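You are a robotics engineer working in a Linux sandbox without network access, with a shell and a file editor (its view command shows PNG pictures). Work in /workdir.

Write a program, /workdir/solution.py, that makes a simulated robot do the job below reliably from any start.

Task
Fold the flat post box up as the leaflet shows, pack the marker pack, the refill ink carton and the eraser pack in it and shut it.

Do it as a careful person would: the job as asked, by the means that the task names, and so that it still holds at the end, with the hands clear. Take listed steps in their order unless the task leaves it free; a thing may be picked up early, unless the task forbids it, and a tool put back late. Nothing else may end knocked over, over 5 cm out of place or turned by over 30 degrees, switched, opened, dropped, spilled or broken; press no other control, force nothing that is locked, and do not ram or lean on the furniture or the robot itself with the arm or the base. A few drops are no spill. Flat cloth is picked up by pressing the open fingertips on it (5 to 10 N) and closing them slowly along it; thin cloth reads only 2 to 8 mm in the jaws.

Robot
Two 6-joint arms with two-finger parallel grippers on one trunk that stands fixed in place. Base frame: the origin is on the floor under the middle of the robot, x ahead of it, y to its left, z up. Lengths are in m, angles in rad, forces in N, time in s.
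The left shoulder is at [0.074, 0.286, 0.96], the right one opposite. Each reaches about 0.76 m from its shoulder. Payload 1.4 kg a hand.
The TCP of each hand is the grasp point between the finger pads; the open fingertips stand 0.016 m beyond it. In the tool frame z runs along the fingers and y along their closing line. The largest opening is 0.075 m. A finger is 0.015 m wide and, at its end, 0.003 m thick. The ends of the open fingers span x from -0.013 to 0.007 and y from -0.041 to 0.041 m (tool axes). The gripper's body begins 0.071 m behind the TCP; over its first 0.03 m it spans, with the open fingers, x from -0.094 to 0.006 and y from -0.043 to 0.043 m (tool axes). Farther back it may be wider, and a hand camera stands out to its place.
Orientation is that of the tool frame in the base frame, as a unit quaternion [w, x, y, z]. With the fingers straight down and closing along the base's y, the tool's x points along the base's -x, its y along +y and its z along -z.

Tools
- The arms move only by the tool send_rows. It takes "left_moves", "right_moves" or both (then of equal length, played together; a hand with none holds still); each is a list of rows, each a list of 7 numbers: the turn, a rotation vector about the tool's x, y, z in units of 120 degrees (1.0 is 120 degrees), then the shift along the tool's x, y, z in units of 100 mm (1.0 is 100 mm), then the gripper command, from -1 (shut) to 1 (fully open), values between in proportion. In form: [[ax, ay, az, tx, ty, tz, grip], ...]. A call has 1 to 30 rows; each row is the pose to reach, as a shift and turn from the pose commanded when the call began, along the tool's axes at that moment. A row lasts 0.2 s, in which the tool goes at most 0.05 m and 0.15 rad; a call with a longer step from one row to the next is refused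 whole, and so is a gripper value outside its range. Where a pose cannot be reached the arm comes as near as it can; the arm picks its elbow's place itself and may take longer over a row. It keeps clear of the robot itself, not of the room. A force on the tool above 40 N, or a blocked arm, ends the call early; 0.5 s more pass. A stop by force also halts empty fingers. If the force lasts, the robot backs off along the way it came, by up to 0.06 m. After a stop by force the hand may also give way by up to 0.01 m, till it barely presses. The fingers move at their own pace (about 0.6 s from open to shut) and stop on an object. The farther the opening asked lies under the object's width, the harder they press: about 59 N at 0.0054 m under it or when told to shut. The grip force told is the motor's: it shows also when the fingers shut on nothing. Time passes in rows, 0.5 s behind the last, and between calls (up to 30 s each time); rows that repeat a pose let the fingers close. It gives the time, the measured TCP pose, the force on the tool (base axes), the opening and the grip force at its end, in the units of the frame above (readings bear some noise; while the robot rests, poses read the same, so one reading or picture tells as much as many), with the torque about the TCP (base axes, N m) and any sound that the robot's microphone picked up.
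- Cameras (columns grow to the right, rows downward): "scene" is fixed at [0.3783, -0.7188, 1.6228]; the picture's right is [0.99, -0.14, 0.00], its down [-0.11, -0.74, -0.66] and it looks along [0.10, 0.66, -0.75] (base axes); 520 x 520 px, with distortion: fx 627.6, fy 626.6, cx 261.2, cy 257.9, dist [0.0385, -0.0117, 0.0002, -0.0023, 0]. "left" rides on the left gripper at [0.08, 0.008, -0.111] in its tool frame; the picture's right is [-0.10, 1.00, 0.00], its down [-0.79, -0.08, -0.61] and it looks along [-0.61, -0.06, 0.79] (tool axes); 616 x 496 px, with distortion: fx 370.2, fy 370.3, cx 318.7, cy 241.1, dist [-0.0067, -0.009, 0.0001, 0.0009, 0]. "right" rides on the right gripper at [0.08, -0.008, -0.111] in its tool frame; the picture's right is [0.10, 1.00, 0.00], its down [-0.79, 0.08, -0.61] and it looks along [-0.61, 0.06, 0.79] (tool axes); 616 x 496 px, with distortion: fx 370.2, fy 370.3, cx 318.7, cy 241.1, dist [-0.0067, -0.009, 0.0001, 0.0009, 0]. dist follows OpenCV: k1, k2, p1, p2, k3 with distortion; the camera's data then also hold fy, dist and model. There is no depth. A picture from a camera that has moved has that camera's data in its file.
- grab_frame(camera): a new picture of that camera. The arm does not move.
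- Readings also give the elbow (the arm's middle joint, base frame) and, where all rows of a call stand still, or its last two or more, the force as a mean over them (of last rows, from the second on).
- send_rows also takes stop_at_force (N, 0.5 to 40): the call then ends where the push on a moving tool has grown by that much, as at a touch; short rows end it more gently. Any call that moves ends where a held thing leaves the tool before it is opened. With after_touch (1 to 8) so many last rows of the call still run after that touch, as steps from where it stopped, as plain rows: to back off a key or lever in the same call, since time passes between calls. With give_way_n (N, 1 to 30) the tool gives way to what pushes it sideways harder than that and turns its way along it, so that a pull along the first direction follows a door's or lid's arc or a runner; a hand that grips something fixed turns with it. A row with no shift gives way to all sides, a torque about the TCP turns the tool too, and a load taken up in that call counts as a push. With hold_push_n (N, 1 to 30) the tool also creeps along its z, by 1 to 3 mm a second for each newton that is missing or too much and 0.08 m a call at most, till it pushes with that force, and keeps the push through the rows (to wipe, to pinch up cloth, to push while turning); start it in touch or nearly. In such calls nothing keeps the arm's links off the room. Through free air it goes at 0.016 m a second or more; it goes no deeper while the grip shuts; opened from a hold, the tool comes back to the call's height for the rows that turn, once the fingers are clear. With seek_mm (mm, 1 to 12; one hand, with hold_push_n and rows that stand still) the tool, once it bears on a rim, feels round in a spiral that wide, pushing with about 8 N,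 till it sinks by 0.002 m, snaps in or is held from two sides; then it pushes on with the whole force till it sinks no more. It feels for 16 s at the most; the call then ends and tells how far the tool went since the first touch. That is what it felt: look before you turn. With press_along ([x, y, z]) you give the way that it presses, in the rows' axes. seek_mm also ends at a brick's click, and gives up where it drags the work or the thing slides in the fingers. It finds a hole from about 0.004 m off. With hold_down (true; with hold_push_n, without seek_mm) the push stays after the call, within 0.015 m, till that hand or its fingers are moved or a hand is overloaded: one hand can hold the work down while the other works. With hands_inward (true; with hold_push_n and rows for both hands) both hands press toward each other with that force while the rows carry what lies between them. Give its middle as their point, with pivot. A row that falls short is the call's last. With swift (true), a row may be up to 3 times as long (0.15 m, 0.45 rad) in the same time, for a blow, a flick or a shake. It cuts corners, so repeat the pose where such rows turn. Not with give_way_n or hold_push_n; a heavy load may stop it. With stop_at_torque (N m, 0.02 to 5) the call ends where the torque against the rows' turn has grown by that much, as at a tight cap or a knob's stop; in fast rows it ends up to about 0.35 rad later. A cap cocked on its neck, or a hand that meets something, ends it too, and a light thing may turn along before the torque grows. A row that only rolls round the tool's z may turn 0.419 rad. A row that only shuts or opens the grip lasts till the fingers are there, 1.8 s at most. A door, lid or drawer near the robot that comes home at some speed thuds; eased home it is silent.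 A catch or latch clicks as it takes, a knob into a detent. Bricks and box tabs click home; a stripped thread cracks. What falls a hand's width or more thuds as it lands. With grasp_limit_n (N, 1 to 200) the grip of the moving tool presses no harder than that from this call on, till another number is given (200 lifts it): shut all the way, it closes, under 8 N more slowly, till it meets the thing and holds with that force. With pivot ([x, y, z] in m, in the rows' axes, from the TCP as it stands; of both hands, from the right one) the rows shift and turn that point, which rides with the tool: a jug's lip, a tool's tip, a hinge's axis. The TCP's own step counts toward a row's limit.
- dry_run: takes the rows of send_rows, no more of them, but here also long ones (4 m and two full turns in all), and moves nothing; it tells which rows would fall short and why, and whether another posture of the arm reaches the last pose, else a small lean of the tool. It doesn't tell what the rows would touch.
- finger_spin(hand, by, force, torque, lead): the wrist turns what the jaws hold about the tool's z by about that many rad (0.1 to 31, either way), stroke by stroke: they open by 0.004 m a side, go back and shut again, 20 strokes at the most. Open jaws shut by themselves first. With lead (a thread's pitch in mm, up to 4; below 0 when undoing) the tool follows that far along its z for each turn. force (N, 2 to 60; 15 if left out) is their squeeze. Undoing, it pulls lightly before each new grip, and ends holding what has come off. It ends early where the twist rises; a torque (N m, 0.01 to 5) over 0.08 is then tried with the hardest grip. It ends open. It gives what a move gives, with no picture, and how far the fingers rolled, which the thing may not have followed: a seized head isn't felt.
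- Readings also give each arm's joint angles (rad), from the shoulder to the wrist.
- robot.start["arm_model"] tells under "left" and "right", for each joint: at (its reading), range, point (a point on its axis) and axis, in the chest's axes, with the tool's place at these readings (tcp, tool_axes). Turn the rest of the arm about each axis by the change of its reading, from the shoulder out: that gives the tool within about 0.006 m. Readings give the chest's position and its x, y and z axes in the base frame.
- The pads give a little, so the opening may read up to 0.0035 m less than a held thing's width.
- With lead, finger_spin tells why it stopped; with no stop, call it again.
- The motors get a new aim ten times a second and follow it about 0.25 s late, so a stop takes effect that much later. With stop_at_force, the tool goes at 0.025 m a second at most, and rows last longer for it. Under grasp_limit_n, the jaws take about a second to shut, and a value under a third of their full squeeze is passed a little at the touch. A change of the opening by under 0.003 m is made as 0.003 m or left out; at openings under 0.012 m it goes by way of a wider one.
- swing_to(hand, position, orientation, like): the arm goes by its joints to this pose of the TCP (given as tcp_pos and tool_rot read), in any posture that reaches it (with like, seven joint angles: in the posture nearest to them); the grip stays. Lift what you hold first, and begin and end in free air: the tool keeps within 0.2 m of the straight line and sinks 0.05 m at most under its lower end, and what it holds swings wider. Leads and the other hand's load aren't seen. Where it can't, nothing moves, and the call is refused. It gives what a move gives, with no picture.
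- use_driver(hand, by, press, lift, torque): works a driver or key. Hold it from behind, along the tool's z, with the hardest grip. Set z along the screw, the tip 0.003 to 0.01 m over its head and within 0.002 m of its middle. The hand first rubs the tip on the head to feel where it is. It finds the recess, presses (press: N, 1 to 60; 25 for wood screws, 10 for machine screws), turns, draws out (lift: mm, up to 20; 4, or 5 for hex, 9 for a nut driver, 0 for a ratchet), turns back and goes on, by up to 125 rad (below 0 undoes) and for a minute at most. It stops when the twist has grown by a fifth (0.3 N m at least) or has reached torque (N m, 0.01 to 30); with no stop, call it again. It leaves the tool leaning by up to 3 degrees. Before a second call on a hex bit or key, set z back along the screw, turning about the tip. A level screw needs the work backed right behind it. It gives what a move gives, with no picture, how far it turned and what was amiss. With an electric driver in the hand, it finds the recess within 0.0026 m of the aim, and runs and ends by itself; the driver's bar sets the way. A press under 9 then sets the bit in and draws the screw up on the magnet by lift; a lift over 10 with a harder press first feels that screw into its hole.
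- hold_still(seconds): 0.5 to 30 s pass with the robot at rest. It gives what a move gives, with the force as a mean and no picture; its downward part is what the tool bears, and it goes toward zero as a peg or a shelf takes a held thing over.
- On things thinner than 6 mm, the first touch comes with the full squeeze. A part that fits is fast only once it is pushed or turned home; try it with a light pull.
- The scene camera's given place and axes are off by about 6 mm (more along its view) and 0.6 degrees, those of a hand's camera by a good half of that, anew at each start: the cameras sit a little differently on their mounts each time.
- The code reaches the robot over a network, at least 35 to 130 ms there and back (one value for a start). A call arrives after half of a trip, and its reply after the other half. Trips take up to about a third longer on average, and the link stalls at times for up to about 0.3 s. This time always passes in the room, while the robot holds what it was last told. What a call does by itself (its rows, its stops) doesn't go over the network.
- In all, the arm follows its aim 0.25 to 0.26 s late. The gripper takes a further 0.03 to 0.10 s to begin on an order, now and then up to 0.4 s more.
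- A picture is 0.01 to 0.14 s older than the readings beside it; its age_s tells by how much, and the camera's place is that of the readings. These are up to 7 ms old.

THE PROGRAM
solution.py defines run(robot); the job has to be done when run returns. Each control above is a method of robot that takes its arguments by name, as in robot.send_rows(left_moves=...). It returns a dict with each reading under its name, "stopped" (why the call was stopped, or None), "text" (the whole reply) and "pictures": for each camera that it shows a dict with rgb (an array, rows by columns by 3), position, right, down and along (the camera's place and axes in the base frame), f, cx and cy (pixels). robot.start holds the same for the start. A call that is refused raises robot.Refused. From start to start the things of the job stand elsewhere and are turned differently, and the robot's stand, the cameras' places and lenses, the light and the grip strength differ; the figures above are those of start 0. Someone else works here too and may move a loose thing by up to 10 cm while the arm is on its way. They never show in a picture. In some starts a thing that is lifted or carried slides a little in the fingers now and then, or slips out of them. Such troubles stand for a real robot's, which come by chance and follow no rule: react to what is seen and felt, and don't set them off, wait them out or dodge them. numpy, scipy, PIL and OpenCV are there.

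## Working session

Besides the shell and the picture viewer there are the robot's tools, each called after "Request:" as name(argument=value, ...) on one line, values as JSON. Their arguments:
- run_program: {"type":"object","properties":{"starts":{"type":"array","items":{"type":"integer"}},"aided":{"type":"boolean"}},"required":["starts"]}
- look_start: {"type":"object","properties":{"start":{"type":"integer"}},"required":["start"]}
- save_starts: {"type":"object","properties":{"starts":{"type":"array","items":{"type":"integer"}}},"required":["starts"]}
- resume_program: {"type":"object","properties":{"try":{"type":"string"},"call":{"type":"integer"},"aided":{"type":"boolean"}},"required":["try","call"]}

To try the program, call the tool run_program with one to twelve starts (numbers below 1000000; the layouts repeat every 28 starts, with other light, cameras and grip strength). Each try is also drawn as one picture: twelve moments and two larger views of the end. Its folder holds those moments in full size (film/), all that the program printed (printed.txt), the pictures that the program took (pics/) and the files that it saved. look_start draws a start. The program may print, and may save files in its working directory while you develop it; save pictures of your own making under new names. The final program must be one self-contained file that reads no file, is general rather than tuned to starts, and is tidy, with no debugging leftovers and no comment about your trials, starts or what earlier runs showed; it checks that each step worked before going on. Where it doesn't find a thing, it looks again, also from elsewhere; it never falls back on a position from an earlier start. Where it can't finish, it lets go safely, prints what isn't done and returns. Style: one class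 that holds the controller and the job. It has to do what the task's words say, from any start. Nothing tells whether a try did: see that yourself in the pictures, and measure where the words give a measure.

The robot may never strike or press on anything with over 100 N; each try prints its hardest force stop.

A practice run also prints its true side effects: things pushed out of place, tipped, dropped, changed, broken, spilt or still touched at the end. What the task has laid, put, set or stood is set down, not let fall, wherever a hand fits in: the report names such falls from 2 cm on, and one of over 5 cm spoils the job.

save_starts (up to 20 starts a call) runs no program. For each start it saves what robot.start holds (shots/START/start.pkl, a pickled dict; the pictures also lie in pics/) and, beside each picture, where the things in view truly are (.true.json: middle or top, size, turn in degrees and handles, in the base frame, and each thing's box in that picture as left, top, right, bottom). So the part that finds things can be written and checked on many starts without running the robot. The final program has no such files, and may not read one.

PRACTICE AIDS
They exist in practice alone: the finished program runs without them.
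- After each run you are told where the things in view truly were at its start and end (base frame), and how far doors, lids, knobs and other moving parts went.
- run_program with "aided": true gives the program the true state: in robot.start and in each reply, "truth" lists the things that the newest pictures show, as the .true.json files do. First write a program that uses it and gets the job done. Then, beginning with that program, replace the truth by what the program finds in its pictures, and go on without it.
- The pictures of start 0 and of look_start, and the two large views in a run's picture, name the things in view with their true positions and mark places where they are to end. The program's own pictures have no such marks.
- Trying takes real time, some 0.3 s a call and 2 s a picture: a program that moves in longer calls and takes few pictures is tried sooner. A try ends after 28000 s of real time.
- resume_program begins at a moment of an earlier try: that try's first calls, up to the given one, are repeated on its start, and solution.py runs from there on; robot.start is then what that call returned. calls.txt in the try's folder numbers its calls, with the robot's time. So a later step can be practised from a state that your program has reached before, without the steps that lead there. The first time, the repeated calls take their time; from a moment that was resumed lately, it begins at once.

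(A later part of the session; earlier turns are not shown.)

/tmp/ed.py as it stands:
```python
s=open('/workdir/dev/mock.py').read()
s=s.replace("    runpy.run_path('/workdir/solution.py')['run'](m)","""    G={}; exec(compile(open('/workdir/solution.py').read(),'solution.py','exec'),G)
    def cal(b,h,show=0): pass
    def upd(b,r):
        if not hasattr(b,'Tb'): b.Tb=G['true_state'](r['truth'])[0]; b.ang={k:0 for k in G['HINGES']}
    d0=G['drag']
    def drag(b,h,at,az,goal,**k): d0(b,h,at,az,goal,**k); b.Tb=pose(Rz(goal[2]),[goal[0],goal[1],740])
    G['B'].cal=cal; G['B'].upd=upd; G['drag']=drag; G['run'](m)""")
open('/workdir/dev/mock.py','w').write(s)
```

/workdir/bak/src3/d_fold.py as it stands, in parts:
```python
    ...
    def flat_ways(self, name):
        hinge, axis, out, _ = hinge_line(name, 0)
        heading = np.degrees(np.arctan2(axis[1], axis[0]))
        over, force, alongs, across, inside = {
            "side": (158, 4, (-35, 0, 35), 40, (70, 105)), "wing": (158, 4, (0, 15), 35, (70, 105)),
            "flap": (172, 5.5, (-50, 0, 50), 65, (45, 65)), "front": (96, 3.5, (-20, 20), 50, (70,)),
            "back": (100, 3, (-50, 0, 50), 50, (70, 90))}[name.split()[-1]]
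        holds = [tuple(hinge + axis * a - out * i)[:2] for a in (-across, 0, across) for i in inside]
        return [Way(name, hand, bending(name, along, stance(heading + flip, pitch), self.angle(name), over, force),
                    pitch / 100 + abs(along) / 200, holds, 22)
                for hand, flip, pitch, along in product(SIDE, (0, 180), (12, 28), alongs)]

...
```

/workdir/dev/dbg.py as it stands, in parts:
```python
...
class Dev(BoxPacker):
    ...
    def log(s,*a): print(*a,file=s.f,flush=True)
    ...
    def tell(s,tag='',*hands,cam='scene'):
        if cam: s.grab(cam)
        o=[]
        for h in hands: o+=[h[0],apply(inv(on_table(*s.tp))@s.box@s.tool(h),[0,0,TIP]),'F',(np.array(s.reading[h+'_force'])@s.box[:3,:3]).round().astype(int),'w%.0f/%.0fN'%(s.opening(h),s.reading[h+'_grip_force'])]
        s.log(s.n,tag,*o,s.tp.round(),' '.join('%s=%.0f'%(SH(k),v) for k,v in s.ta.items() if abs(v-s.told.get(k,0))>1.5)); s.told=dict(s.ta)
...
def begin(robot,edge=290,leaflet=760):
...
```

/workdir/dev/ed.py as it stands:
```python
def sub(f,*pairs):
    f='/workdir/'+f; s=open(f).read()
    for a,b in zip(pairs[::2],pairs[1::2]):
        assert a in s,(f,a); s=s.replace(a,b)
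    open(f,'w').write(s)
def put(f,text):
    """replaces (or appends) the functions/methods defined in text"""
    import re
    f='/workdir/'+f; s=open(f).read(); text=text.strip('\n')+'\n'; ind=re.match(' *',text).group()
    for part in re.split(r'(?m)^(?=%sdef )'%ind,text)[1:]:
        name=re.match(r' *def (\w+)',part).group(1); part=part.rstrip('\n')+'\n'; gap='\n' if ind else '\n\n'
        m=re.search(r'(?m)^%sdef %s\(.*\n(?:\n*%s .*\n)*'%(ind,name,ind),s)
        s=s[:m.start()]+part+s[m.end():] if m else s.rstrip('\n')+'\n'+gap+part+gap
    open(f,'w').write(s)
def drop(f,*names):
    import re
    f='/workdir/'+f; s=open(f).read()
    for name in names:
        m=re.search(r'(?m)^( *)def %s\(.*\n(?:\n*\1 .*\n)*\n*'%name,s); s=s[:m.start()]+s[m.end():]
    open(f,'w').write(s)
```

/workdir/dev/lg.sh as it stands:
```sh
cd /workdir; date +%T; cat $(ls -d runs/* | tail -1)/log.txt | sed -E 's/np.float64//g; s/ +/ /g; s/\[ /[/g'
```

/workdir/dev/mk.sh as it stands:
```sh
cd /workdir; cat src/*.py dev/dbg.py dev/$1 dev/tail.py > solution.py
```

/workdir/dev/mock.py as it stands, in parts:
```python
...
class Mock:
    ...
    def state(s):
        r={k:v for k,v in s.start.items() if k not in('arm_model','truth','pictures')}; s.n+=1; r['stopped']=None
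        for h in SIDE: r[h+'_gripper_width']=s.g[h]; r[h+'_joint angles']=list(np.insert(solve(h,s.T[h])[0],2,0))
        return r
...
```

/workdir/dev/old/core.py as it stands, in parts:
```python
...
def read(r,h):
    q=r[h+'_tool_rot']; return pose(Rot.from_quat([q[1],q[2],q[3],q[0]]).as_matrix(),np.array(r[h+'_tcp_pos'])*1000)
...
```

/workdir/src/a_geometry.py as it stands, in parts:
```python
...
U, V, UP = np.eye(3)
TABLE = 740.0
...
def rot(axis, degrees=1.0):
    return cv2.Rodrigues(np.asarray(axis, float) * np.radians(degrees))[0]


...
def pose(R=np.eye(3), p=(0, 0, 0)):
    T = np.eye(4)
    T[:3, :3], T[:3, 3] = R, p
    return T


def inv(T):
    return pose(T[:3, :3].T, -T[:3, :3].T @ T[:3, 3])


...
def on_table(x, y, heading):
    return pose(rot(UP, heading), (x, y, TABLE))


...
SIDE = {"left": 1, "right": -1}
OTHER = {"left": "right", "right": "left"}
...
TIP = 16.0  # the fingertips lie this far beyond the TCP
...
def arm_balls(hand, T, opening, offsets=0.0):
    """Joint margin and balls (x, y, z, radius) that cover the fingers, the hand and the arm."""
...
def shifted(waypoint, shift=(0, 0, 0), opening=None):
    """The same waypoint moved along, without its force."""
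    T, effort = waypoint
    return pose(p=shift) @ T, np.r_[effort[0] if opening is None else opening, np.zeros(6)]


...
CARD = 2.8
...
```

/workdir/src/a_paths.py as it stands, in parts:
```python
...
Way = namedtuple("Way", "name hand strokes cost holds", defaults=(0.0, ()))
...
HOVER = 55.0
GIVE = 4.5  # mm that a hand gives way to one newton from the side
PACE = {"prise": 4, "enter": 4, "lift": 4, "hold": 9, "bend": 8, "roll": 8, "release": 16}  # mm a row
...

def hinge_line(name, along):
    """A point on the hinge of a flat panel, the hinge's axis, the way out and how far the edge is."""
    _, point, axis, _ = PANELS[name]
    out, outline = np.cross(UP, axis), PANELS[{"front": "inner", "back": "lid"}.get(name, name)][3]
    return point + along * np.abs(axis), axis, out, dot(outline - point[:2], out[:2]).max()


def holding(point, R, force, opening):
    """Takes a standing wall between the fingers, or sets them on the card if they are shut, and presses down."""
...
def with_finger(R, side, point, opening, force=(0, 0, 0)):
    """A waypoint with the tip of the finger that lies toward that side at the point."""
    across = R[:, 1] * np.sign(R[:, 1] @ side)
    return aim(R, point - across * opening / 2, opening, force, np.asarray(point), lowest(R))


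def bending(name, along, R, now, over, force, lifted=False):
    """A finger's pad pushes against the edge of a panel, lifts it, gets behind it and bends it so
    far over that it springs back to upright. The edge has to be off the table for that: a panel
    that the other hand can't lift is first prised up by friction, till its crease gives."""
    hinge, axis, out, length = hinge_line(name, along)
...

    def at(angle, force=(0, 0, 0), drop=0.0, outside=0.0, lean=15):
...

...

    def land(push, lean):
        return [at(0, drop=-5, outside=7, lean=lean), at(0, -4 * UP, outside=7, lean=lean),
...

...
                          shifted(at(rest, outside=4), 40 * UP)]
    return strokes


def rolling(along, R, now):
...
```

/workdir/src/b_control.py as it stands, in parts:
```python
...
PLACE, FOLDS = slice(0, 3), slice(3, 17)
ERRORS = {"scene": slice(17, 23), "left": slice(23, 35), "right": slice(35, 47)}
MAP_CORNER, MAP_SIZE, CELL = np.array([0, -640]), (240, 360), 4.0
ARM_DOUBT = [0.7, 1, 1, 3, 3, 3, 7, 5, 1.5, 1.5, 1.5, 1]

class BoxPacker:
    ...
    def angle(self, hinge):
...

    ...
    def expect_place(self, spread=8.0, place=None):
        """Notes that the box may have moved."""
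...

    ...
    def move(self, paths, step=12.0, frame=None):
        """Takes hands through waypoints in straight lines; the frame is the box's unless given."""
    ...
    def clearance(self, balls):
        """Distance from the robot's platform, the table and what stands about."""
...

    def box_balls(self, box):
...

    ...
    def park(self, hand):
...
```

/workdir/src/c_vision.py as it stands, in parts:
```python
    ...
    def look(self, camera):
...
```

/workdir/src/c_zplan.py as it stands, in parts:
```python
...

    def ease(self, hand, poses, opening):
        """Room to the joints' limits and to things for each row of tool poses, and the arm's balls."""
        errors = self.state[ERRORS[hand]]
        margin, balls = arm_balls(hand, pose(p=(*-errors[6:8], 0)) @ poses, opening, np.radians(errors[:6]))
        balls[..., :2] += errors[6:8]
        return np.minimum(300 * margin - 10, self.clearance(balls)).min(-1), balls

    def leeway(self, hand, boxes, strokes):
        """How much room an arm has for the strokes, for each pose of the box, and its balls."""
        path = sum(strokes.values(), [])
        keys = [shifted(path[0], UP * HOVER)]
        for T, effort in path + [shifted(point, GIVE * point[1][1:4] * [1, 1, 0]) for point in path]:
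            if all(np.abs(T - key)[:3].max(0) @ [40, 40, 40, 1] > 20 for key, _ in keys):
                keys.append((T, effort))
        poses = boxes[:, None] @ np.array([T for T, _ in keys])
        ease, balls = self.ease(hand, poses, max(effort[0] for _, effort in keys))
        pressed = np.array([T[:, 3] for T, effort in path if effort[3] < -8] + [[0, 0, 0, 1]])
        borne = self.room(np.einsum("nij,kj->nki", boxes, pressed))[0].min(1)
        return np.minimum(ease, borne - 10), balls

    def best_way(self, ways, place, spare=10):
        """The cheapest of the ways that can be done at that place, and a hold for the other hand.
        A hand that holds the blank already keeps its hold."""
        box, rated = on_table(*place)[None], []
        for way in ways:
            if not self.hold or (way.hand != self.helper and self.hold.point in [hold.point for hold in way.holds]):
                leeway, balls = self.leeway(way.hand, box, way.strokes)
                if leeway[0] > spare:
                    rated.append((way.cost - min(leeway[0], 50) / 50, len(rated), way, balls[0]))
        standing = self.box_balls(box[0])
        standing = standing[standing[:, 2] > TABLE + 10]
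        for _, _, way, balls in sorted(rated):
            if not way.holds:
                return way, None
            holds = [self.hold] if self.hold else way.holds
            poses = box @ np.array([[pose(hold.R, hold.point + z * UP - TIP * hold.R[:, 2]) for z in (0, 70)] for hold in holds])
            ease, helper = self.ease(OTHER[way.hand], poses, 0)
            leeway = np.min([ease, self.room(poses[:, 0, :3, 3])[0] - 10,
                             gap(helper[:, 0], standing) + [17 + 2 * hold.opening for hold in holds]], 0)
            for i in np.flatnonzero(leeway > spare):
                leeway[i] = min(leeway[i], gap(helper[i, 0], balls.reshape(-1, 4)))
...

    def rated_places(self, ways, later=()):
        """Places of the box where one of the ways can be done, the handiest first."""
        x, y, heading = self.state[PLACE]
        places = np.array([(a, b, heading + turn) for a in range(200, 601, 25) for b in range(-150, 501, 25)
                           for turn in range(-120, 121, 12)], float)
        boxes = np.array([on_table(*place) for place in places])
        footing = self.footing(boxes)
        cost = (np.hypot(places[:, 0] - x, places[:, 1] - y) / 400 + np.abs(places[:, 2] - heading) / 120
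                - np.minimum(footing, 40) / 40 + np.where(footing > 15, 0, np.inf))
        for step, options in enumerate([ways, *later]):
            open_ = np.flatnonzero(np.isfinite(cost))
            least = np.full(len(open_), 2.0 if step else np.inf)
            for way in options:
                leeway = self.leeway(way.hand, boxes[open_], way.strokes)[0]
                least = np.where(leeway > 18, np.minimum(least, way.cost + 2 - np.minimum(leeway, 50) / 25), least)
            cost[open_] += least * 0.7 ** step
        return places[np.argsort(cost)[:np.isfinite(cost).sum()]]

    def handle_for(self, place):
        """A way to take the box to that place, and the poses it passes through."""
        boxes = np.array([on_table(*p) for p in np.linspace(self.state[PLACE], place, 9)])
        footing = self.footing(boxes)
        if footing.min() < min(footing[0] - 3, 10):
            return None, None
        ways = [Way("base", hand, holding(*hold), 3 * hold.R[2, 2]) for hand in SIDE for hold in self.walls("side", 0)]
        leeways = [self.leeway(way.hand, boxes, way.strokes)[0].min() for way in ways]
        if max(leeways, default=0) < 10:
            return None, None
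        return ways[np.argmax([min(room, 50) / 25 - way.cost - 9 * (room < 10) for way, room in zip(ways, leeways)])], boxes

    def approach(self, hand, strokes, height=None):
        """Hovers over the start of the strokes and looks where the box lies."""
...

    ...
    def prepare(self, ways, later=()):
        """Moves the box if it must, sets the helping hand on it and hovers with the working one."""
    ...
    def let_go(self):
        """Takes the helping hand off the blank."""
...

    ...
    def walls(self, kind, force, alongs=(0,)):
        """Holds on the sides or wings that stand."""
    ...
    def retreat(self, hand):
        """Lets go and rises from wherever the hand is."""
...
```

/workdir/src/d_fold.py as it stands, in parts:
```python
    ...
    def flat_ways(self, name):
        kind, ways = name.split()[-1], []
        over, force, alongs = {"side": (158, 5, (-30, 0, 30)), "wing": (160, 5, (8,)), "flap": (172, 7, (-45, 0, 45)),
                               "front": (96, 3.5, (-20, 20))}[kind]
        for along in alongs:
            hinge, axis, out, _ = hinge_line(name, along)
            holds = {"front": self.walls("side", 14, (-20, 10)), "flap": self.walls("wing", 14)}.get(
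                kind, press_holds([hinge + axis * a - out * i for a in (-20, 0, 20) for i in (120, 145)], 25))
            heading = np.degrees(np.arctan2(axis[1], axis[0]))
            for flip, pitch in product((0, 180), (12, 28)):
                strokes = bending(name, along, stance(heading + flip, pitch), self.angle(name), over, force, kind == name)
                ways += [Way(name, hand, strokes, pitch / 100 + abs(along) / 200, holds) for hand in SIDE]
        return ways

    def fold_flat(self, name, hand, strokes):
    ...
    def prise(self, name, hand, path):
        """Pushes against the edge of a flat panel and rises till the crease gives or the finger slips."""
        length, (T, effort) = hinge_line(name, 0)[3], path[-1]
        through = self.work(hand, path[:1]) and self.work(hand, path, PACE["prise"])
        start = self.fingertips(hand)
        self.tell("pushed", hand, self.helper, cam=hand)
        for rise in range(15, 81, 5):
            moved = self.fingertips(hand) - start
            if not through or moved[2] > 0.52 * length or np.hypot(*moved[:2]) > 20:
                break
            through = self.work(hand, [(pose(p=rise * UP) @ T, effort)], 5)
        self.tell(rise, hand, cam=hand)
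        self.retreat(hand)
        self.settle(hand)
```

```bash
sh /workdir/dev/lg.sh
```

```text
14:27:38
resumed 045_start0 261
way right wing left [-0.5 0.2 -0.9] [160. 58.2 2.8] [0.1 -0.6 -0.8]
269 look l 0.72 [-4.1 1.3 0. ] 
273 enter l [169.3 -95.5 11.2] F [2 -8 6] w60/1N [463. 134. 115.] rw=12
275 lift l [168.9 -87.9 20.5] F [1 -11 -2] w60/2N [463. 134. 115.] rw=24
279 [3. 3. 11.] l [170.2 -87.2 27.5] F [-1 -9 -5] w53/2N [463. 134. 115.] rw=38
283 [4. -11. -6.] l [167.9 -84. 38.6] F [0 5 1] w43/0N [463. 134. 115.] rw=21
287 [1. -23. 7.] l [170.3 -78.2 36.3] F [-1 -8 -3] w35/0N [463. 134. 115.] 
289 [1. -23. 8.] l [170.2 -73.5 36.6] F [-1 -7 -1] w26/0N [463. 134. 115.] 
292 [-1. -22. 12.] l [172.1 -60.9 34.5] F [0 -6 -4] w26/0N [463. 134. 115.] 
295 [-4. -22. 14.] l [172.7 -51.1 29.4] F [0 -3 -2] w26/0N [463. 134. 115.] 
298 [-5. -17. 12.] l [171.5 -44.1 23.1] F [1 -1 -1] w26/0N [463. 134. 115.] 
301 [-5. -14. 9.] l [171.4 -41.6 17.7] F [1 5 2] w26/0N [463. 134. 115.] 
303 release l [170.9 -78.5 87.3] F [-2 -5 -2] w29/0N [463. 134. 115.] 
304 look l 0.71 [-3. 1.7 0.3] rw=18(21)
way right wing left [-0.5 0.2 -0.9] [160. 58.2 2.8] [0.1 -0.6 -0.8]
306 look l 0.74 [-3.2 2.1 0.3] 
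310 enter l [178.5 -96.1 13.7] F [0 -7 -2] w60/0N [463. 134. 115.] 
312 lift l [176.1 -84.9 13.3] F [0 -13 -2] w60/2N [463. 134. 115.] rw=27
316 [3. -13. 13.] l [177.3 -84.7 27.6] F [0 0 -4] w54/1N [463. 135. 115.] rw=44
320 [3. -13. -3.] l [177.5 -83.9 37. ] F [0 1 0] w43/0N [463. 135. 115.] rw=21
323 [2. -21. 7.] l [178.2 -77.5 36.6] F [-2 -8 -3] w34/0N [463. 135. 115.] 
325 [2. -21. 7.] l [177.8 -72.7 35.3] F [-1 -5 -1] w26/0N [463. 135. 115.] 
329 [-3. -24. 14.] l [177. -61.4 35. ] F [-1 -2 -2] w26/0N [463. 135. 115.] 
331 [-3. -24. 13.] l [176.9 -53.4 30.4] F [0 -8 -3] w26/0N [463. 135. 115.] 
334 [-4. -18. 12.] l [177.9 -48.1 22.2] F [0 -6 -2] w26/0N [463. 135. 115.] 
337 [-4. -14. 11.] l [177.1 -42.2 16.2] F [1 4 2] w26/0N [463. 135. 115.] 
339 release l [177.3 -80.8 86.4] F [0 -2 -2] w29/0N [463. 135. 115.] 
340 look l 0.72 [-3.1 2.4 0.3] rw=20(21)
way right wing left [-0.5 0.2 -0.9] [160. 58.2 2.8] [0.1 -0.6 -0.8]
342 look l 0.73 [-3.4 2.5 0.3] 
346 enter l [177.6 -94.8 14.3] F [0 -8 -2] w60/0N [463. 135. 115.] 
348 lift l [174.1 -85.5 13.7] F [1 -10 -2] w60/2N [463. 135. 115.] rw=24
352 [5. -14. 13.] l [177.3 -84.6 28.3] F [-1 1 -4] w53/1N [463. 135. 115.] rw=46
356 [5. -10. -8.] l [177.5 -85.9 37.2] F [1 -1 2] w43/0N [463. 135. 115.] rw=22
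360 [1. -22. 8.] l [177.4 -80.5 36.5] F [1 0 -2] w35/0N [463. 135. 115.] 
362 [1. -23. 9.] l [176.9 -74.9 37.7] F [-1 -5 -1] w26/0N [463. 135. 115.] 
365 [-1. -23. 13.] l [177.9 -62.1 34.1] F [1 -2 -2] w26/0N [463. 135. 115.] 
368 [-4. -21. 14.] l [178.4 -52.5 30.2] F [-1 -8 -2] w26/0N [463. 135. 115.] 
371 [-4. -16. 12.] l [178.9 -45.6 22.7] F [0 -6 -1] w26/0N [463. 135. 115.] 
374 [-5. -13. 12.] l [178.1 -42.7 17.9] F [1 2 1] w26/0N [463. 135. 115.] 
376 release l [178.6 -80.1 85.9] F [0 0 -3] w32/0N [463. 135. 115.] 
377 look l 0.63 [-3. 2. 0.4] rw=86(22)
way right wing left [-0.5 0.2 -0.9] [160. 58.2 2.8] [0.1 -0.6 -0.8]
379 look l 0.72 [-3.2 2.7 0.4] 
383 enter l [178.4 -95.7 16.2] F [-1 -4 -1] w60/0N [463. 135. 115.] 
385 lift l [174.5 -86.5 14. ] F [0 -7 -1] w60/2N [463. 135. 115.] rw=26
389 [6. -14. 12.] l [177.9 -84.6 27.7] F [-1 -3 -4] w53/1N [463. 135. 115.] rw=45
393 [6. -10. -7.] l [177.6 -87.1 38.2] F [1 -2 0] w43/0N [463. 135. 115.] rw=22
396 [2. -18. 6.] l [178.9 -77.3 35.4] F [0 -8 -3] w34/0N [463. 135. 115.] 
398 [2. -18. 6.] l [178.9 -72. 35. ] F [-1 -7 -2] w26/0N [463. 135. 115.] 
402 [-2. -24. 15.] l [179.6 -60.8 34.5] F [0 1 -1] w26/0N [463. 135. 115.] 
404 [-2. -24. 14.] l [179.2 -54.9 29.2] F [-1 -6 -2] w26/0N [463. 135. 115.] 
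407 [-4. -18. 14.] l [178.5 -46.8 22.1] F [-1 -8 -4] w26/0N [463. 135. 115.] 
411 [-5. -11. 10.] l [178.1 -41.3 17.2] F [1 6 1] w26/0N [463. 135. 115.] 
413 release l [178.3 -81.4 86.5] F [0 0 -4] w31/0N [463. 135. 115.] 
414 look l 0.64 [-3.4 1.9 0.2] rw=87(22)
way right wing left [-0.5 0.2 -0.9] [160. 58.2 2.8] [0.1 -0.6 -0.8]
416 look l 0.73 [-3.5 2.5 0.2] 
420 enter l [178.4 -95.6 17.4] F [0 -11 -2] w60/0N [463. 136. 115.] 
422 lift l [176.1 -87.8 14.2] F [2 -6 -1] w60/2N [464. 136. 115.] 
426 [3. -9. 12.] l [177. -83.7 27.8] F [-1 -12 -5] w53/1N [464. 136. 115.] rw=44
430 [3. -10. -6.] l [176.6 -86.7 38.5] F [1 0 1] w42/0N [464. 136. 115.] rw=22
433 [2. -19. 6.] l [177.5 -78.6 36.2] F [0 -2 -2] w34/0N [464. 136. 115.] 
435 [1. -19. 6.] l [177.8 -70.6 34.2] F [1 -2 -2] w26/0N [464. 136. 115.] 
439 [-3. -26. 15.] l [177.9 -61.8 35. ] F [0 0 -2] w26/0N [464. 136. 115.] 
442 [-4. -22. 14.] l [178.2 -52.4 30.7] F [-2 -10 -3] w26/0N [464. 136. 115.] 
445 [-4. -17. 13.] l [178.6 -47.6 23.2] F [0 0 0] w26/0N [464. 136. 115.] 
448 [-5. -14. 11.] l [177.3 -45.3 19.5] F [1 0 2] w26/0N [464. 136. 115.] 
450 release l [178.3 -79.9 86.3] F [-1 -4 -4] w30/0N [464. 136. 115.] 
451 look l 0.69 [-4.1 2.4 0.1] rw=20(22)
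way right wing left [-0.5 0.2 -0.9] [160. 58.2 2.8] [0.1 -0.6 -0.8]
457 enter l [174.7 -96.3 16.2] F [-1 -6 -1] w60/0N [464. 136. 115.] 
459 lift l [170.9 -88.8 14.4] F [1 -6 0] w60/2N [464. 136. 115.] 
463 [6. -10. 10.] l [173.1 -86.1 27.8] F [-1 -11 -4] w54/1N [464. 136. 115.] rw=43
467 [4. -10. -7.] l [175.1 -87.3 38.2] F [2 5 3] w43/0N [464. 136. 115.] rw=22
470 [1. -19. 5.] l [175.4 -78.8 35. ] F [1 0 -2] w35/0N [464. 136. 115.] 
472 [1. -19. 5.] l [175.4 -72.8 35. ] F [0 -6 -2] w26/0N [464. 136. 115.] 
475 [-1. -22. 11.] l [174.9 -62.6 35.4] F [0 -2 -2] w26/0N [464. 136. 115.] 
478 [-4. -22. 13.] l [175.1 -54.7 30.3] F [0 -4 -2] w26/0N [464. 136. 115.] 
481 [-5. -17. 11.] l [174.9 -47.8 22. ] F [-1 -9 -3] w26/0N [464. 136. 115.] 
484 [-5. -12. 9.] l [175.7 -44.4 17.5] F [0 3 1] w26/0N [464. 136. 115.] 
486 release l [174.5 -83.1 88.1] F [-2 0 -2] w31/0N [464. 136. 115.] 
487 look l 0.71 [-2.2 2.1 0.1] rw=22(22)
way right wing left [-0.5 0.2 -0.9] [160. 58.2 2.8] [0.1 -0.6 -0.8]
493 enter l [175.6 -96.8 16.1] F [-1 -7 -1] w60/0N [464. 136. 115.] 
495 lift l [171.2 -86.7 14. ] F [0 -10 -2] w60/1N [464. 136. 115.] rw=26
499 [8. -14. 11.] l [176.8 -85.7 27.6] F [-2 3 -4] w54/1N [464. 136. 115.] rw=45
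503 [4. -12. -3.] l [176.4 -86.5 37.2] F [0 1 1] w43/0N [464. 137. 115.] rw=22
506 [1. -18. 6.] l [175.4 -79.1 35.7] F [-1 -9 -2] w35/0N [464. 137. 115.] 
509 [1. -21. 9.] l [176.7 -72. 35.9] F [-1 -7 -3] w26/0N [464. 137. 115.] 
512 [-2. -24. 13.] l [177.9 -61.5 34.9] F [-1 -6 -3] w26/0N [464. 137. 115.] 
515 [-3. -22. 15.] l [177.4 -53.3 30.3] F [-1 -8 -2] w26/0N [464. 137. 115.] 
518 [-5. -18. 14.] l [176.1 -47.4 22.8] F [-2 -6 -3] w26/0N [464. 137. 115.] 
521 [-5. -14. 12.] l [176.7 -44. 19. ] F [1 -1 0] w26/0N [464. 137. 115.] 
523 release l [176.8 -81.1 85.9] F [0 5 -2] w29/0N [464. 137. 115.] 
524 look l 0.68 [-2.6 0.3 0. ] rw=20(22)
CRASH RuntimeError('could not fold left wing, right wing') [('run', 1196), ('run', 1190), ('fold', 1080)]
```

```bash
cd /workdir && cat > /tmp/e.py <<'EOF'
exec(open('/workdir/dev/ed.py').read())
put('src/a_paths.py','''
def bending(name, along, R, now, over, force, lifted=False):
    """A finger's pad pushes against the edge of a panel, lifts it, gets behind it and bends it so
    far over that it springs back to upright. The edge has to be off the table for that: a panel
    that the other hand can't lift is first prised up by friction, till its crease gives."""
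    hinge, axis, out, length = hinge_line(name, along)
    gap = max(length * np.sin(np.radians(np.clip(now, 0, 90))), 9 * lifted)
    now, under = max(now, np.degrees(gap / length)), min(gap, 15)

    def at(angle, force=(0, 0, 0), drop=0.0, outside=0.0, lean=15):
        point = hinge + rot(axis, angle) @ (out * length - UP * CARD / 2) - drop * rot(axis, max(angle, 80)) @ out
        return with_finger(rot(axis, -np.interp(angle, (30, 90), (lean, 0))) @ R, out, point + out * outside,
                           np.interp(angle, (30, 90), (60, 34)), force)

    def behind(angle, share=1.0):
        push = rot(axis, angle) @ (UP - out * np.interp(angle, (10, 30, 90), (2, 1, 0.15))) * force * share
        return at(angle, push, np.interp(angle, (35, 65, 95, 130), (under, 15, 15, 12)))

    def land(push, lean):
        return [at(0, drop=-5, outside=7, lean=lean), at(0, -4 * UP, outside=7, lean=lean),
                at(0, -5 * UP - push * out, lean=lean), at(0, -UP - push * out, lean=lean)]

    strokes = {"prise": land(19, 6)} if gap < 4 else {}
    strokes["enter"] = land(2.5 * force, 15) if gap < 18 else [
        at(now, drop=-5, outside=14), at(now, drop=15, outside=14), at(now, drop=15)]
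    angles = [angle for angle in (30, 50, 70, 90, 110, 128, 145) if now + 4 < angle < over - 8] + [over]
    strokes["bend"] = [behind(angle) for angle in angles]
    rest = max(over - 80, 40)
    strokes["release"] = [behind(over - 25, 0.5), behind(over - 50, 0.2), at(rest, drop=10, outside=4),
                          shifted(at(rest, outside=4), 40 * UP)]
    return strokes
''')
sub('src/d_fold.py','"wing": (160, 5, (5,))','"wing": (160, 5, (8,))','0.48 * length','0.52 * length',"            self.tell(rise, hand, cam=hand)\n","","        self.retreat(hand)\n","        self.tell(rise, hand, cam=hand)\n        self.retreat(hand)\n",'"side": (158, 4,','"side": (158, 5,','(172, 5.5,','(172, 7,')
EOF
python3 /tmp/e.py; cat > dev/y.py <<'EOF'
def run(robot):
    b=begin(robot)
    for name,n in (('right wing',1),('left wing',2),('flap',1)):
        for i in range(n+1):
            if b.angle(name)<80: b.fold_flat(*b.prepare(b.flat_ways(name)))
    b.let_go(); b.tell('end')
EOF
sh dev/mk.sh y.py; python3 dev/mock.py 045 261 | tail -8
```

```text
call 262 arms gap 1
resumed 045_start0 261
way right wing left [-0.5  0.2 -0.9] [163.   58.2   2.8] [ 0.4 -0.4 -0.8]
CRASH RuntimeError('found no place where the arms reach the box') [('run', 1193), ('run', 1188), ('prepare', 965)]
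 mock ok 285 calls 36.2 s
```

Request:
resume_program(try="045_start0", call=261, aided=true)

```text
start 0: the program ran to its end; ended at 583 s after 42 calls; force stops 0; side effects: none; picture: runs/047_start0/film.png
truly, at the start (base frame, m): flat post box middle [0.441, 0.028, 0.741], turned -80.0 degrees; marker pack middle [0.481, -0.239, 0.758], turned 106.0 degrees; flat post box inside top [0.442, 0.029, 0.743], turned -80.0 degrees; refill ink carton middle [0.568, -0.238, 0.76], turned 99.0 degrees; eraser pack middle [0.639, -0.19, 0.757], turned 111.0 degrees; flat post box inner wall middle [0.303, 0.005, 0.741], turned to -0.0 degrees (shut 90.0, open 0.0); flat post box wall top middle [0.329, 0.009, 0.741], turned to -0.0 degrees (shut 90.0, open 0.0); flat post box front wall middle [0.356, 0.014, 0.741], turned to -0.0 degrees (shut 90.0, open 0.0); flat post box left front ear middle [0.335, 0.128, 0.741], turned to -0.0 degrees (shut 90.0, open 0.0); flat post box right front ear middle [0.374, -0.1, 0.741], turned to -0.0 degrees (shut 90.0, open 0.0); flat post box left side middle [0.421, 0.142, 0.741], turned to 0.0 degrees (shut 90.0, open 0.0); flat post box right side middle [0.46, -0.086, 0.741], turned to 0.0 degrees (shut 90.0, open 0.0); flat post box back wall middle [0.525, 0.043, 0.741], turned to -0.0 degrees (shut 90.0, open 0.0); flat post box left back ear middle [0.505, 0.156, 0.741], turned to 0.0 degrees (shut 90.0, open 0.0); flat post box right back ear middle [0.544, -0.071, 0.741], turned to 0.0 degrees (shut 90.0, open 0.0); flat post box lid middle [0.605, 0.056, 0.741], turned to -0.0 degrees (shut 90.0, open 0.0)
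truly, at the end (base frame, m): flat post box middle [0.463, 0.133, 0.742], turned 25.0 degrees; marker pack middle [0.481, -0.239, 0.758], turned 106.0 degrees; flat post box inside top [0.462, 0.134, 0.743], turned 25.0 degrees; refill ink carton middle [0.568, -0.238, 0.76], turned 99.0 degrees; eraser pack middle [0.639, -0.19, 0.757], turned 111.0 degrees; flat post box left lid wing middle [0.296, 0.241, 0.742], turned to 0.3 degrees (shut 90.0, open 0.0); flat post box right lid wing middle [0.47, 0.323, 0.759], turned to 89.0 degrees (shut 90.0, open 0.0); flat post box lid middle [0.392, 0.283, 0.742], turned to 0.0 degrees (shut 90.0, open 0.0); flat post box left back ear middle [0.379, 0.16, 0.765], turned to 85.1 degrees (shut 90.0, open 0.0); flat post box back wall middle [0.426, 0.211, 0.742], turned to -0.0 degrees (shut 90.0, open 0.0); flat post box lid flap middle [0.36, 0.352, 0.742], turned to 0.1 degrees (shut 90.0, open 0.0); flat post box right back ear middle [0.496, 0.215, 0.766], turned to 84.9 degrees (shut 90.0, open 0.0); flat post box left side middle [0.38, 0.094, 0.766], turned to 90.1 degrees (shut 90.0, open 0.0); flat post box right side middle [0.546, 0.172, 0.766], turned to 89.0 degrees (shut 90.0, open 0.0); flat post box left front ear middle [0.431, 0.054, 0.765], turned to 89.6 degrees (shut 90.0, open 0.0); flat post box inner wall middle [0.486, 0.083, 0.766], turned to 93.9 degrees (shut 90.0, open 0.0)
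truly, parts that move: flat post box inner wall turns from 90 (shut) to 0 (open) degrees: -0 at the start, -0 to 93.9 on the way, 93.9 at the end; flat post box wall top turns from 90 (shut) to 0 (open) degrees: -0 at the start, -0 to 85.2 on the way, 85.2 at the end; flat post box front wall turns from 90 (shut) to 0 (open) degrees: -0 at the start, -0 to -0 on the way, -0 at the end; flat post box left front ear turns from 90 (shut) to 0 (open) degrees: -0 at the start, -0 to 89.6 on the way, 89.6 at the end; flat post box right front ear turns from 90 (shut) to 0 (open) degrees: -0 at the start, -0 to -0 on the way, -0 at the end; flat post box left side turns from 90 (shut) to 0 (open) degrees: 0 at the start, 0 to 90.1 on the way, 90.1 at the end; flat post box right side turns from 90 (shut) to 0 (open) degrees: 0 at the start, 0 to 89 on the way, 89 at the end; flat post box back wall turns from 90 (shut) to 0 (open) degrees: -0 at the start, -0 to -0 on the way, -0 at the end
```

```bash
sh /workdir/dev/lg.sh
```

```text
14:38:48
resumed 045_start0 261
way right wing left [-0.5 0.2 -0.9] [163. 58.2 2.8] [0.4 -0.4 -0.8]
265 look r 0.87 [-3.5 0.3 0. ] 
269 look l 0.75 [-3.7 1.3 0.2] 
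273 enter l [176.5 -92. 10.4] F [3 -4 6] w60/2N [463. 133. 115.] rw=12
276 [2. 4. 5.] l [176.8 -85.6 22.8] F [-1 -3 -3] w60/2N [463. 133. 115.] rw=29
280 [2. 16. 9.] l [177.4 -81.6 29.9] F [0 -9 -3] w52/3N [463. 133. 115.] rw=48
284 [4. 4. 0.] l [176.8 -63.8 30.5] F [1 1 2] w43/1N [463. 133. 115.] rw=85
287 [4. 6. 3.] l [176.8 -62.5 27.6] F [0 -9 -3] w34/2N [463. 133. 115.] rw=97
290 [4. 10. 8.] l [178. -54.2 30.1] F [0 -8 -2] w34/2N [463. 133. 115.] rw=112
292 [4. 10. 8.] l [180. -44.3 28.3] F [-1 -7 -1] w34/1N [463. 133. 115.] rw=130
296 [-3. 4. 6.] l [180.5 -34.8 21.9] F [1 0 0] w34/1N [463. 133. 115.] rw=150
299 [-6. 2. 6.] l [178.7 -32.3 14.9] F [3 0 4] w34/0N [463. 133. 115.] rw=164
301 release l [177.5 -70.8 85.8] F [0 1 -3] w36/0N [463. 133. 115.] rw=89
302 look l 0.76 [-2.7 3.7 0.7] rw=92(89)
CRASH RuntimeError('found no place where the arms reach the box') [('run', 1193), ('run', 1188), ('prepare', 965)]
```

```bash
cd /workdir && cat > /tmp/e.py <<'EOF'
exec(open('/workdir/dev/ed.py').read())
sub('src/a_paths.py','def hinge_line','''def key_poses(strokes):
    """A few of the poses that the strokes pass through or lead the hand to, and their widest opening."""
    path = sum(strokes.values(), [])
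    keys = [shifted(path[0], UP * HOVER)[0]]
    for T, _ in path + [shifted(point, GIVE * point[1][1:4] * [1, 1, 0]) for point in path]:
        if all(np.abs(T - key)[:3].max(0) @ [40, 40, 40, 1] > 20 for key in keys):
            keys.append(T)
    return np.array(keys), max(effort[0] for _, effort in path)


def hinge_line''')
sub('src/b_control.py','ARM_DOUBT =','''# Places to which the box may be moved, as steps in x, y and heading from where it lies.
STEP, MOST_STEPS = np.array([25, 25, 12]), np.array([12, 16, 16])
ARM_DOUBT =''')
drop('src/c_zplan.py','rated_places','handle_for')
put('src/c_zplan.py','''
    def ease(self, hand, poses, opening):
        """Room to the joints' limits and to things for tool poses, and the arm's balls."""
        errors = self.state[ERRORS[hand]]
        margin, balls = arm_balls(hand, pose(p=(*-errors[6:8], 0)) @ poses, opening, np.radians(errors[:6]))
        balls[..., :2] += errors[6:8]
        return np.minimum(300 * margin - 10, self.clearance(balls)), balls

    def leeway(self, way, boxes):
        """How much room an arm has for its strokes, for each pose of the box."""
        keys, opening = key_poses(way.strokes)
        room = 720 - np.linalg.norm((boxes @ keys[0][:, 3])[:, :2] - (60, 300 * SIDE[way.hand]), axis=1)
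        if way.holds:
            points = np.einsum("nij,kj->nki", boxes, [(*point, 1) for point in {hold.point for hold in way.holds}])
            reach = 640 - np.linalg.norm(points[..., :2] - (60, -300 * SIDE[way.hand]), axis=-1)
            room = np.minimum(room, np.minimum(reach, self.room(points)[0] - 10).max(1))
        for T in keys:
            open_ = room > 0
            room[open_] = np.minimum(room[open_], self.ease(way.hand, boxes[open_] @ T, opening)[0])
        return room

    def best_way(self, ways, place, spare=8):
        """The cheapest of the ways that can be done at that place, and a hold for the other hand.
        A hand that holds the blank already keeps its hold."""
        box, rated = on_table(*place), []
        for way in ways:
            if not self.hold or (way.hand != self.helper and self.hold.point in [hold.point for hold in way.holds]):
                keys, opening = key_poses(way.strokes)
                ease, balls = self.ease(way.hand, box @ keys, opening)
                if ease.min() > spare:
                    rated.append((way.cost - min(ease.min(), 50) / 50, len(rated), way, balls.reshape(-1, 4)))
        standing = self.box_balls(box)
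        standing = standing[standing[:, 2] > TABLE + 10]
        for _, _, way, balls in sorted(rated):
            if not way.holds:
                return way, None
            holds = [self.hold] if self.hold else way.holds
            poses = box @ np.array([[pose(hold.R, hold.point + z * UP - TIP * hold.R[:, 2]) for z in (0, 70)] for hold in holds])
            ease, helper = self.ease(OTHER[way.hand], poses, 0)
            leeway = np.min([ease.min(1), self.room(poses[:, 0, :3, 3])[0] - 10,
                             gap(helper[:, 0], standing) + [17 + 2 * hold.opening for hold in holds]], 0)
            for i in np.flatnonzero(leeway > spare):
                leeway[i] = min(leeway[i], gap(helper[i, 0], balls) + 5)
            i = np.argmax(np.minimum(leeway, 45) - 40 * poses[:, 0, 2, 2] * (leeway > spare))
            if leeway[i] > spare:
                return way, holds[i]
        return None, None

    def relocate(self, ways, later):
        """Moves the box to a place where one of the ways can be done, and the later ones too if
        possible, or else to a place from which it gets there with another grip."""
        steps = np.indices(2 * MOST_STEPS + 1).reshape(3, -1).T - MOST_STEPS
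        places = self.state[PLACE] + steps * STEP
        boxes = np.array([on_table(*place) for place in places])
        footing = self.footing(boxes)
        free = footing > min(footing[len(steps) // 2] - 3, 12)
        handles = [Way("base", hand, holding(*hold), 3 * hold.R[2, 2]) for hand in SIDE for hold in self.walls("side", 0)]
        grips = np.zeros((len(steps), len(handles)), "i1")
        for i, handle in enumerate(handles):
            grips[free, i] = np.clip(self.leeway(handle, boxes[free]), 0, 50)

        def room_from(start):
            """The room that each handle has on the straight way to each place."""
            cells = np.rint(np.linspace(start + 0 * steps, steps, 12)).astype(int) + MOST_STEPS
            return grips[np.ravel_multi_index(cells.T, 2 * MOST_STEPS + 1)].min(1)

        room = room_from(0)
        direct = room.max(1, initial=0)
        cost = np.where(footing > 15, np.linalg.norm(steps, axis=1) / 16 - np.minimum(footing, 40) / 40 + (direct < 12), np.inf)
        for i, options in enumerate([ways, *later]):
            open_ = np.isfinite(cost)
            leeways = np.array([self.leeway(way, boxes[open_]) for way in options])
            costs = np.array([[way.cost] for way in options]) + 2 - np.minimum(leeways, 50) / 25
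            cost[open_] += np.where(leeways > 16, costs, 2.5 if i else np.inf).min(0) * 0.7 ** i
        for n in range(150):
            best = cost.argmin()
            if cost[best] == np.inf:
                break
            via = np.minimum(np.minimum(direct, room_from(steps[best]).max(1, initial=0)), footing)
            stop = best if direct[best] >= 12 else via.argmax()
            if via[stop] >= 12 and self.best_way(ways, places[best], 16)[0]:
                handle = handles[np.argmax(np.where(room[stop] >= 12, room[stop] / 25 - [h.cost for h in handles], -9))]
                self.log("carry to", places[stop], handle.hand, n, places[best] if stop != best else "")
                return self.carry(handle, np.linspace(self.state[PLACE], places[stop], 12))
            cost += 0.5 * (np.abs(steps - steps[best]).max(1) < 3)
            cost[best] = np.inf
        raise RuntimeError("found no place where the arms reach the " + ways[0].name)

    def carry(self, way, places):
        """Slides the box through these places."""
        hand, strokes = way.hand, way.strokes
        self.park(OTHER[hand])
        self.approach(hand, strokes)
        T, effort = shifted(strokes["hold"][-1], 3 * UP)
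        self.move({hand: strokes["hold"] + [(T, effort)] + [(inv(self.box) @ on_table(*place) @ T, effort) for place in places[1:]]}, 18)
        self.expect_place(6, places[-1])
        self.move({hand: strokes["release"]}, 18)
        self.look(hand)

    def prepare(self, ways, later=()):
        """Moves the box if it must, sets the helping hand on it and hovers with the working one."""
        way, hold = self.best_way(ways, self.state[PLACE], 0) if self.hold else (None, None)
        for _ in range(0 if way else 5):
            self.let_go()
            way, hold = self.best_way(ways, self.state[PLACE])
            if way:
                break
            self.relocate(ways, later)
        if not way:
            raise RuntimeError("could not bring the box within reach")
        self.log("way", way.name, way.hand, next(iter(way.strokes.values()))[0][0][:3, 2], hold and np.array(hold.point), hold and hold.R[:, 2])
        if not hold:
            self.park(OTHER[way.hand])
        elif not self.hold:
            self.park(way.hand)
            self.helper, self.hold = OTHER[way.hand], hold
            self.approach(self.helper, holding(*hold), 65)
            self.move({self.helper: holding(*hold)["hold"]}, PACE["hold"])
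            self.expect_place()
        self.approach(way.hand, way.strokes)
        return way[:3]
''')
EOF
python3 /tmp/e.py; sh dev/mk.sh y.py; time python3 dev/mock.py 047 302 | tail -12
```

```text
call 356 arms gap 13
call 357 arms gap 14
call 358 arms gap 9
call 359 arms gap 10
call 360 arms gap 15
call 361 arms gap 13
resumed 047_start0 302
carry to [535.4 262.  211.6] left 20 
way left wing right [-0.5 -0.1 -0.9] [203.  -58.2   2.8] [-0.2  0.4 -0.9]
way left wing right [-0.5 -0.2 -0.9] [203.  -58.2   2.8] [-0.2  0.4 -0.9]
way flap left [-0.2  0.5 -0.9] [175.   86.8  21.4] [-0.6  0.  -0.8]
 mock ok 369 calls 94.2 s
real	0m9.664s
user	0m9.162s
sys	0m0.503s
```

Request:
resume_program(try="047_start0", call=302, aided=true)

```text
start 0: the program ran to its end; ended at 790 s after 160 calls; force stops 0; side effects: none; picture: runs/048_start0/film.png
truly, at the start (base frame, m): flat post box middle [0.441, 0.028, 0.741], turned -80.0 degrees; marker pack middle [0.481, -0.239, 0.758], turned 106.0 degrees; flat post box inside top [0.442, 0.029, 0.743], turned -80.0 degrees; refill ink carton middle [0.568, -0.238, 0.76], turned 99.0 degrees; eraser pack middle [0.639, -0.19, 0.757], turned 111.0 degrees; flat post box inner wall middle [0.303, 0.005, 0.741], turned to -0.0 degrees (shut 90.0, open 0.0); flat post box wall top middle [0.329, 0.009, 0.741], turned to -0.0 degrees (shut 90.0, open 0.0); flat post box front wall middle [0.356, 0.014, 0.741], turned to -0.0 degrees (shut 90.0, open 0.0); flat post box left front ear middle [0.335, 0.128, 0.741], turned to -0.0 degrees (shut 90.0, open 0.0); flat post box right front ear middle [0.374, -0.1, 0.741], turned to -0.0 degrees (shut 90.0, open 0.0); flat post box left side middle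 [0.421, 0.142, 0.741], turned to 0.0 degrees (shut 90.0, open 0.0); flat post box right side middle [0.46, -0.086, 0.741], turned to 0.0 degrees (shut 90.0, open 0.0); flat post box back wall middle [0.525, 0.043, 0.741], turned to -0.0 degrees (shut 90.0, open 0.0); flat post box left back ear middle [0.505, 0.156, 0.741], turned to 0.0 degrees (shut 90.0, open 0.0); flat post box right back ear middle [0.544, -0.071, 0.741], turned to 0.0 degrees (shut 90.0, open 0.0); flat post box lid middle [0.605, 0.056, 0.741], turned to -0.0 degrees (shut 90.0, open 0.0)
truly, at the end (base frame, m): flat post box middle [0.569, 0.129, 0.742], turned 102.0 degrees; marker pack middle [0.481, -0.239, 0.758], turned 106.0 degrees; flat post box inside top [0.567, 0.129, 0.743], turned 102.0 degrees; refill ink carton middle [0.568, -0.238, 0.76], turned 99.0 degrees; eraser pack middle [0.639, -0.19, 0.757], turned 111.0 degrees; flat post box right lid wing middle [0.385, 0.178, 0.759], turned to 89.2 degrees (shut 90.0, open 0.0); flat post box lid flap middle [0.346, 0.081, 0.761], turned to 75.5 degrees (shut 90.0, open 0.0); flat post box left lid wing middle [0.426, -0.009, 0.742], turned to 0.5 degrees (shut 90.0, open 0.0); flat post box lid middle [0.406, 0.094, 0.742], turned to 0.0 degrees (shut 90.0, open 0.0); flat post box right back ear middle [0.496, 0.179, 0.765], turned to 84.9 degrees (shut 90.0, open 0.0); flat post box left back ear middle [0.518, 0.051, 0.766], turned to 73.3 degrees (shut 90.0, open 0.0); flat post box back wall middle [0.485, 0.111, 0.742], turned to -0.1 degrees (shut 90.0, open 0.0); flat post box right side middle [0.549, 0.218, 0.766], turned to 90.7 degrees (shut 90.0, open 0.0); flat post box left side middle [0.588, 0.039, 0.766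], turned to 89.9 degrees (shut 90.0, open 0.0); flat post box right front ear middle [0.613, 0.202, 0.765], turned to 89.6 degrees (shut 90.0, open 0.0); flat post box wall top middle [0.626, 0.141, 0.79], turned to 85.2 degrees (shut 90.0, open 0.0)
truly, parts that move: flat post box inner wall turns from 90 (shut) to 0 (open) degrees: -0 at the start, -0 to 93.9 on the way, 93.9 at the end; flat post box wall top turns from 90 (shut) to 0 (open) degrees: -0 at the start, -0 to 85.2 on the way, 85.2 at the end; flat post box front wall turns from 90 (shut) to 0 (open) degrees: -0 at the start, -0 to 89.4 on the way, 89.4 at the end; flat post box left front ear turns from 90 (shut) to 0 (open) degrees: -0 at the start, -0 to 89.6 on the way, 89.6 at the end; flat post box right front ear turns from 90 (shut) to 0 (open) degrees: -0 at the start, -0 to 89.6 on the way, 89.6 at the end; flat post box left side turns from 90 (shut) to 0 (open) degrees: 0 at the start, 0 to 90.1 on the way, 89.9 at the end; flat post box right side turns from 90 (shut) to 0 (open) degrees: 0 at the start, 0 to 90.8 on the way, 90.7 at the end; flat post box back wall turns from 90 (shut) to 0 (open) degrees: -0 at the start, -0.2 to 0.1 on the way, -0.1 at the end
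```

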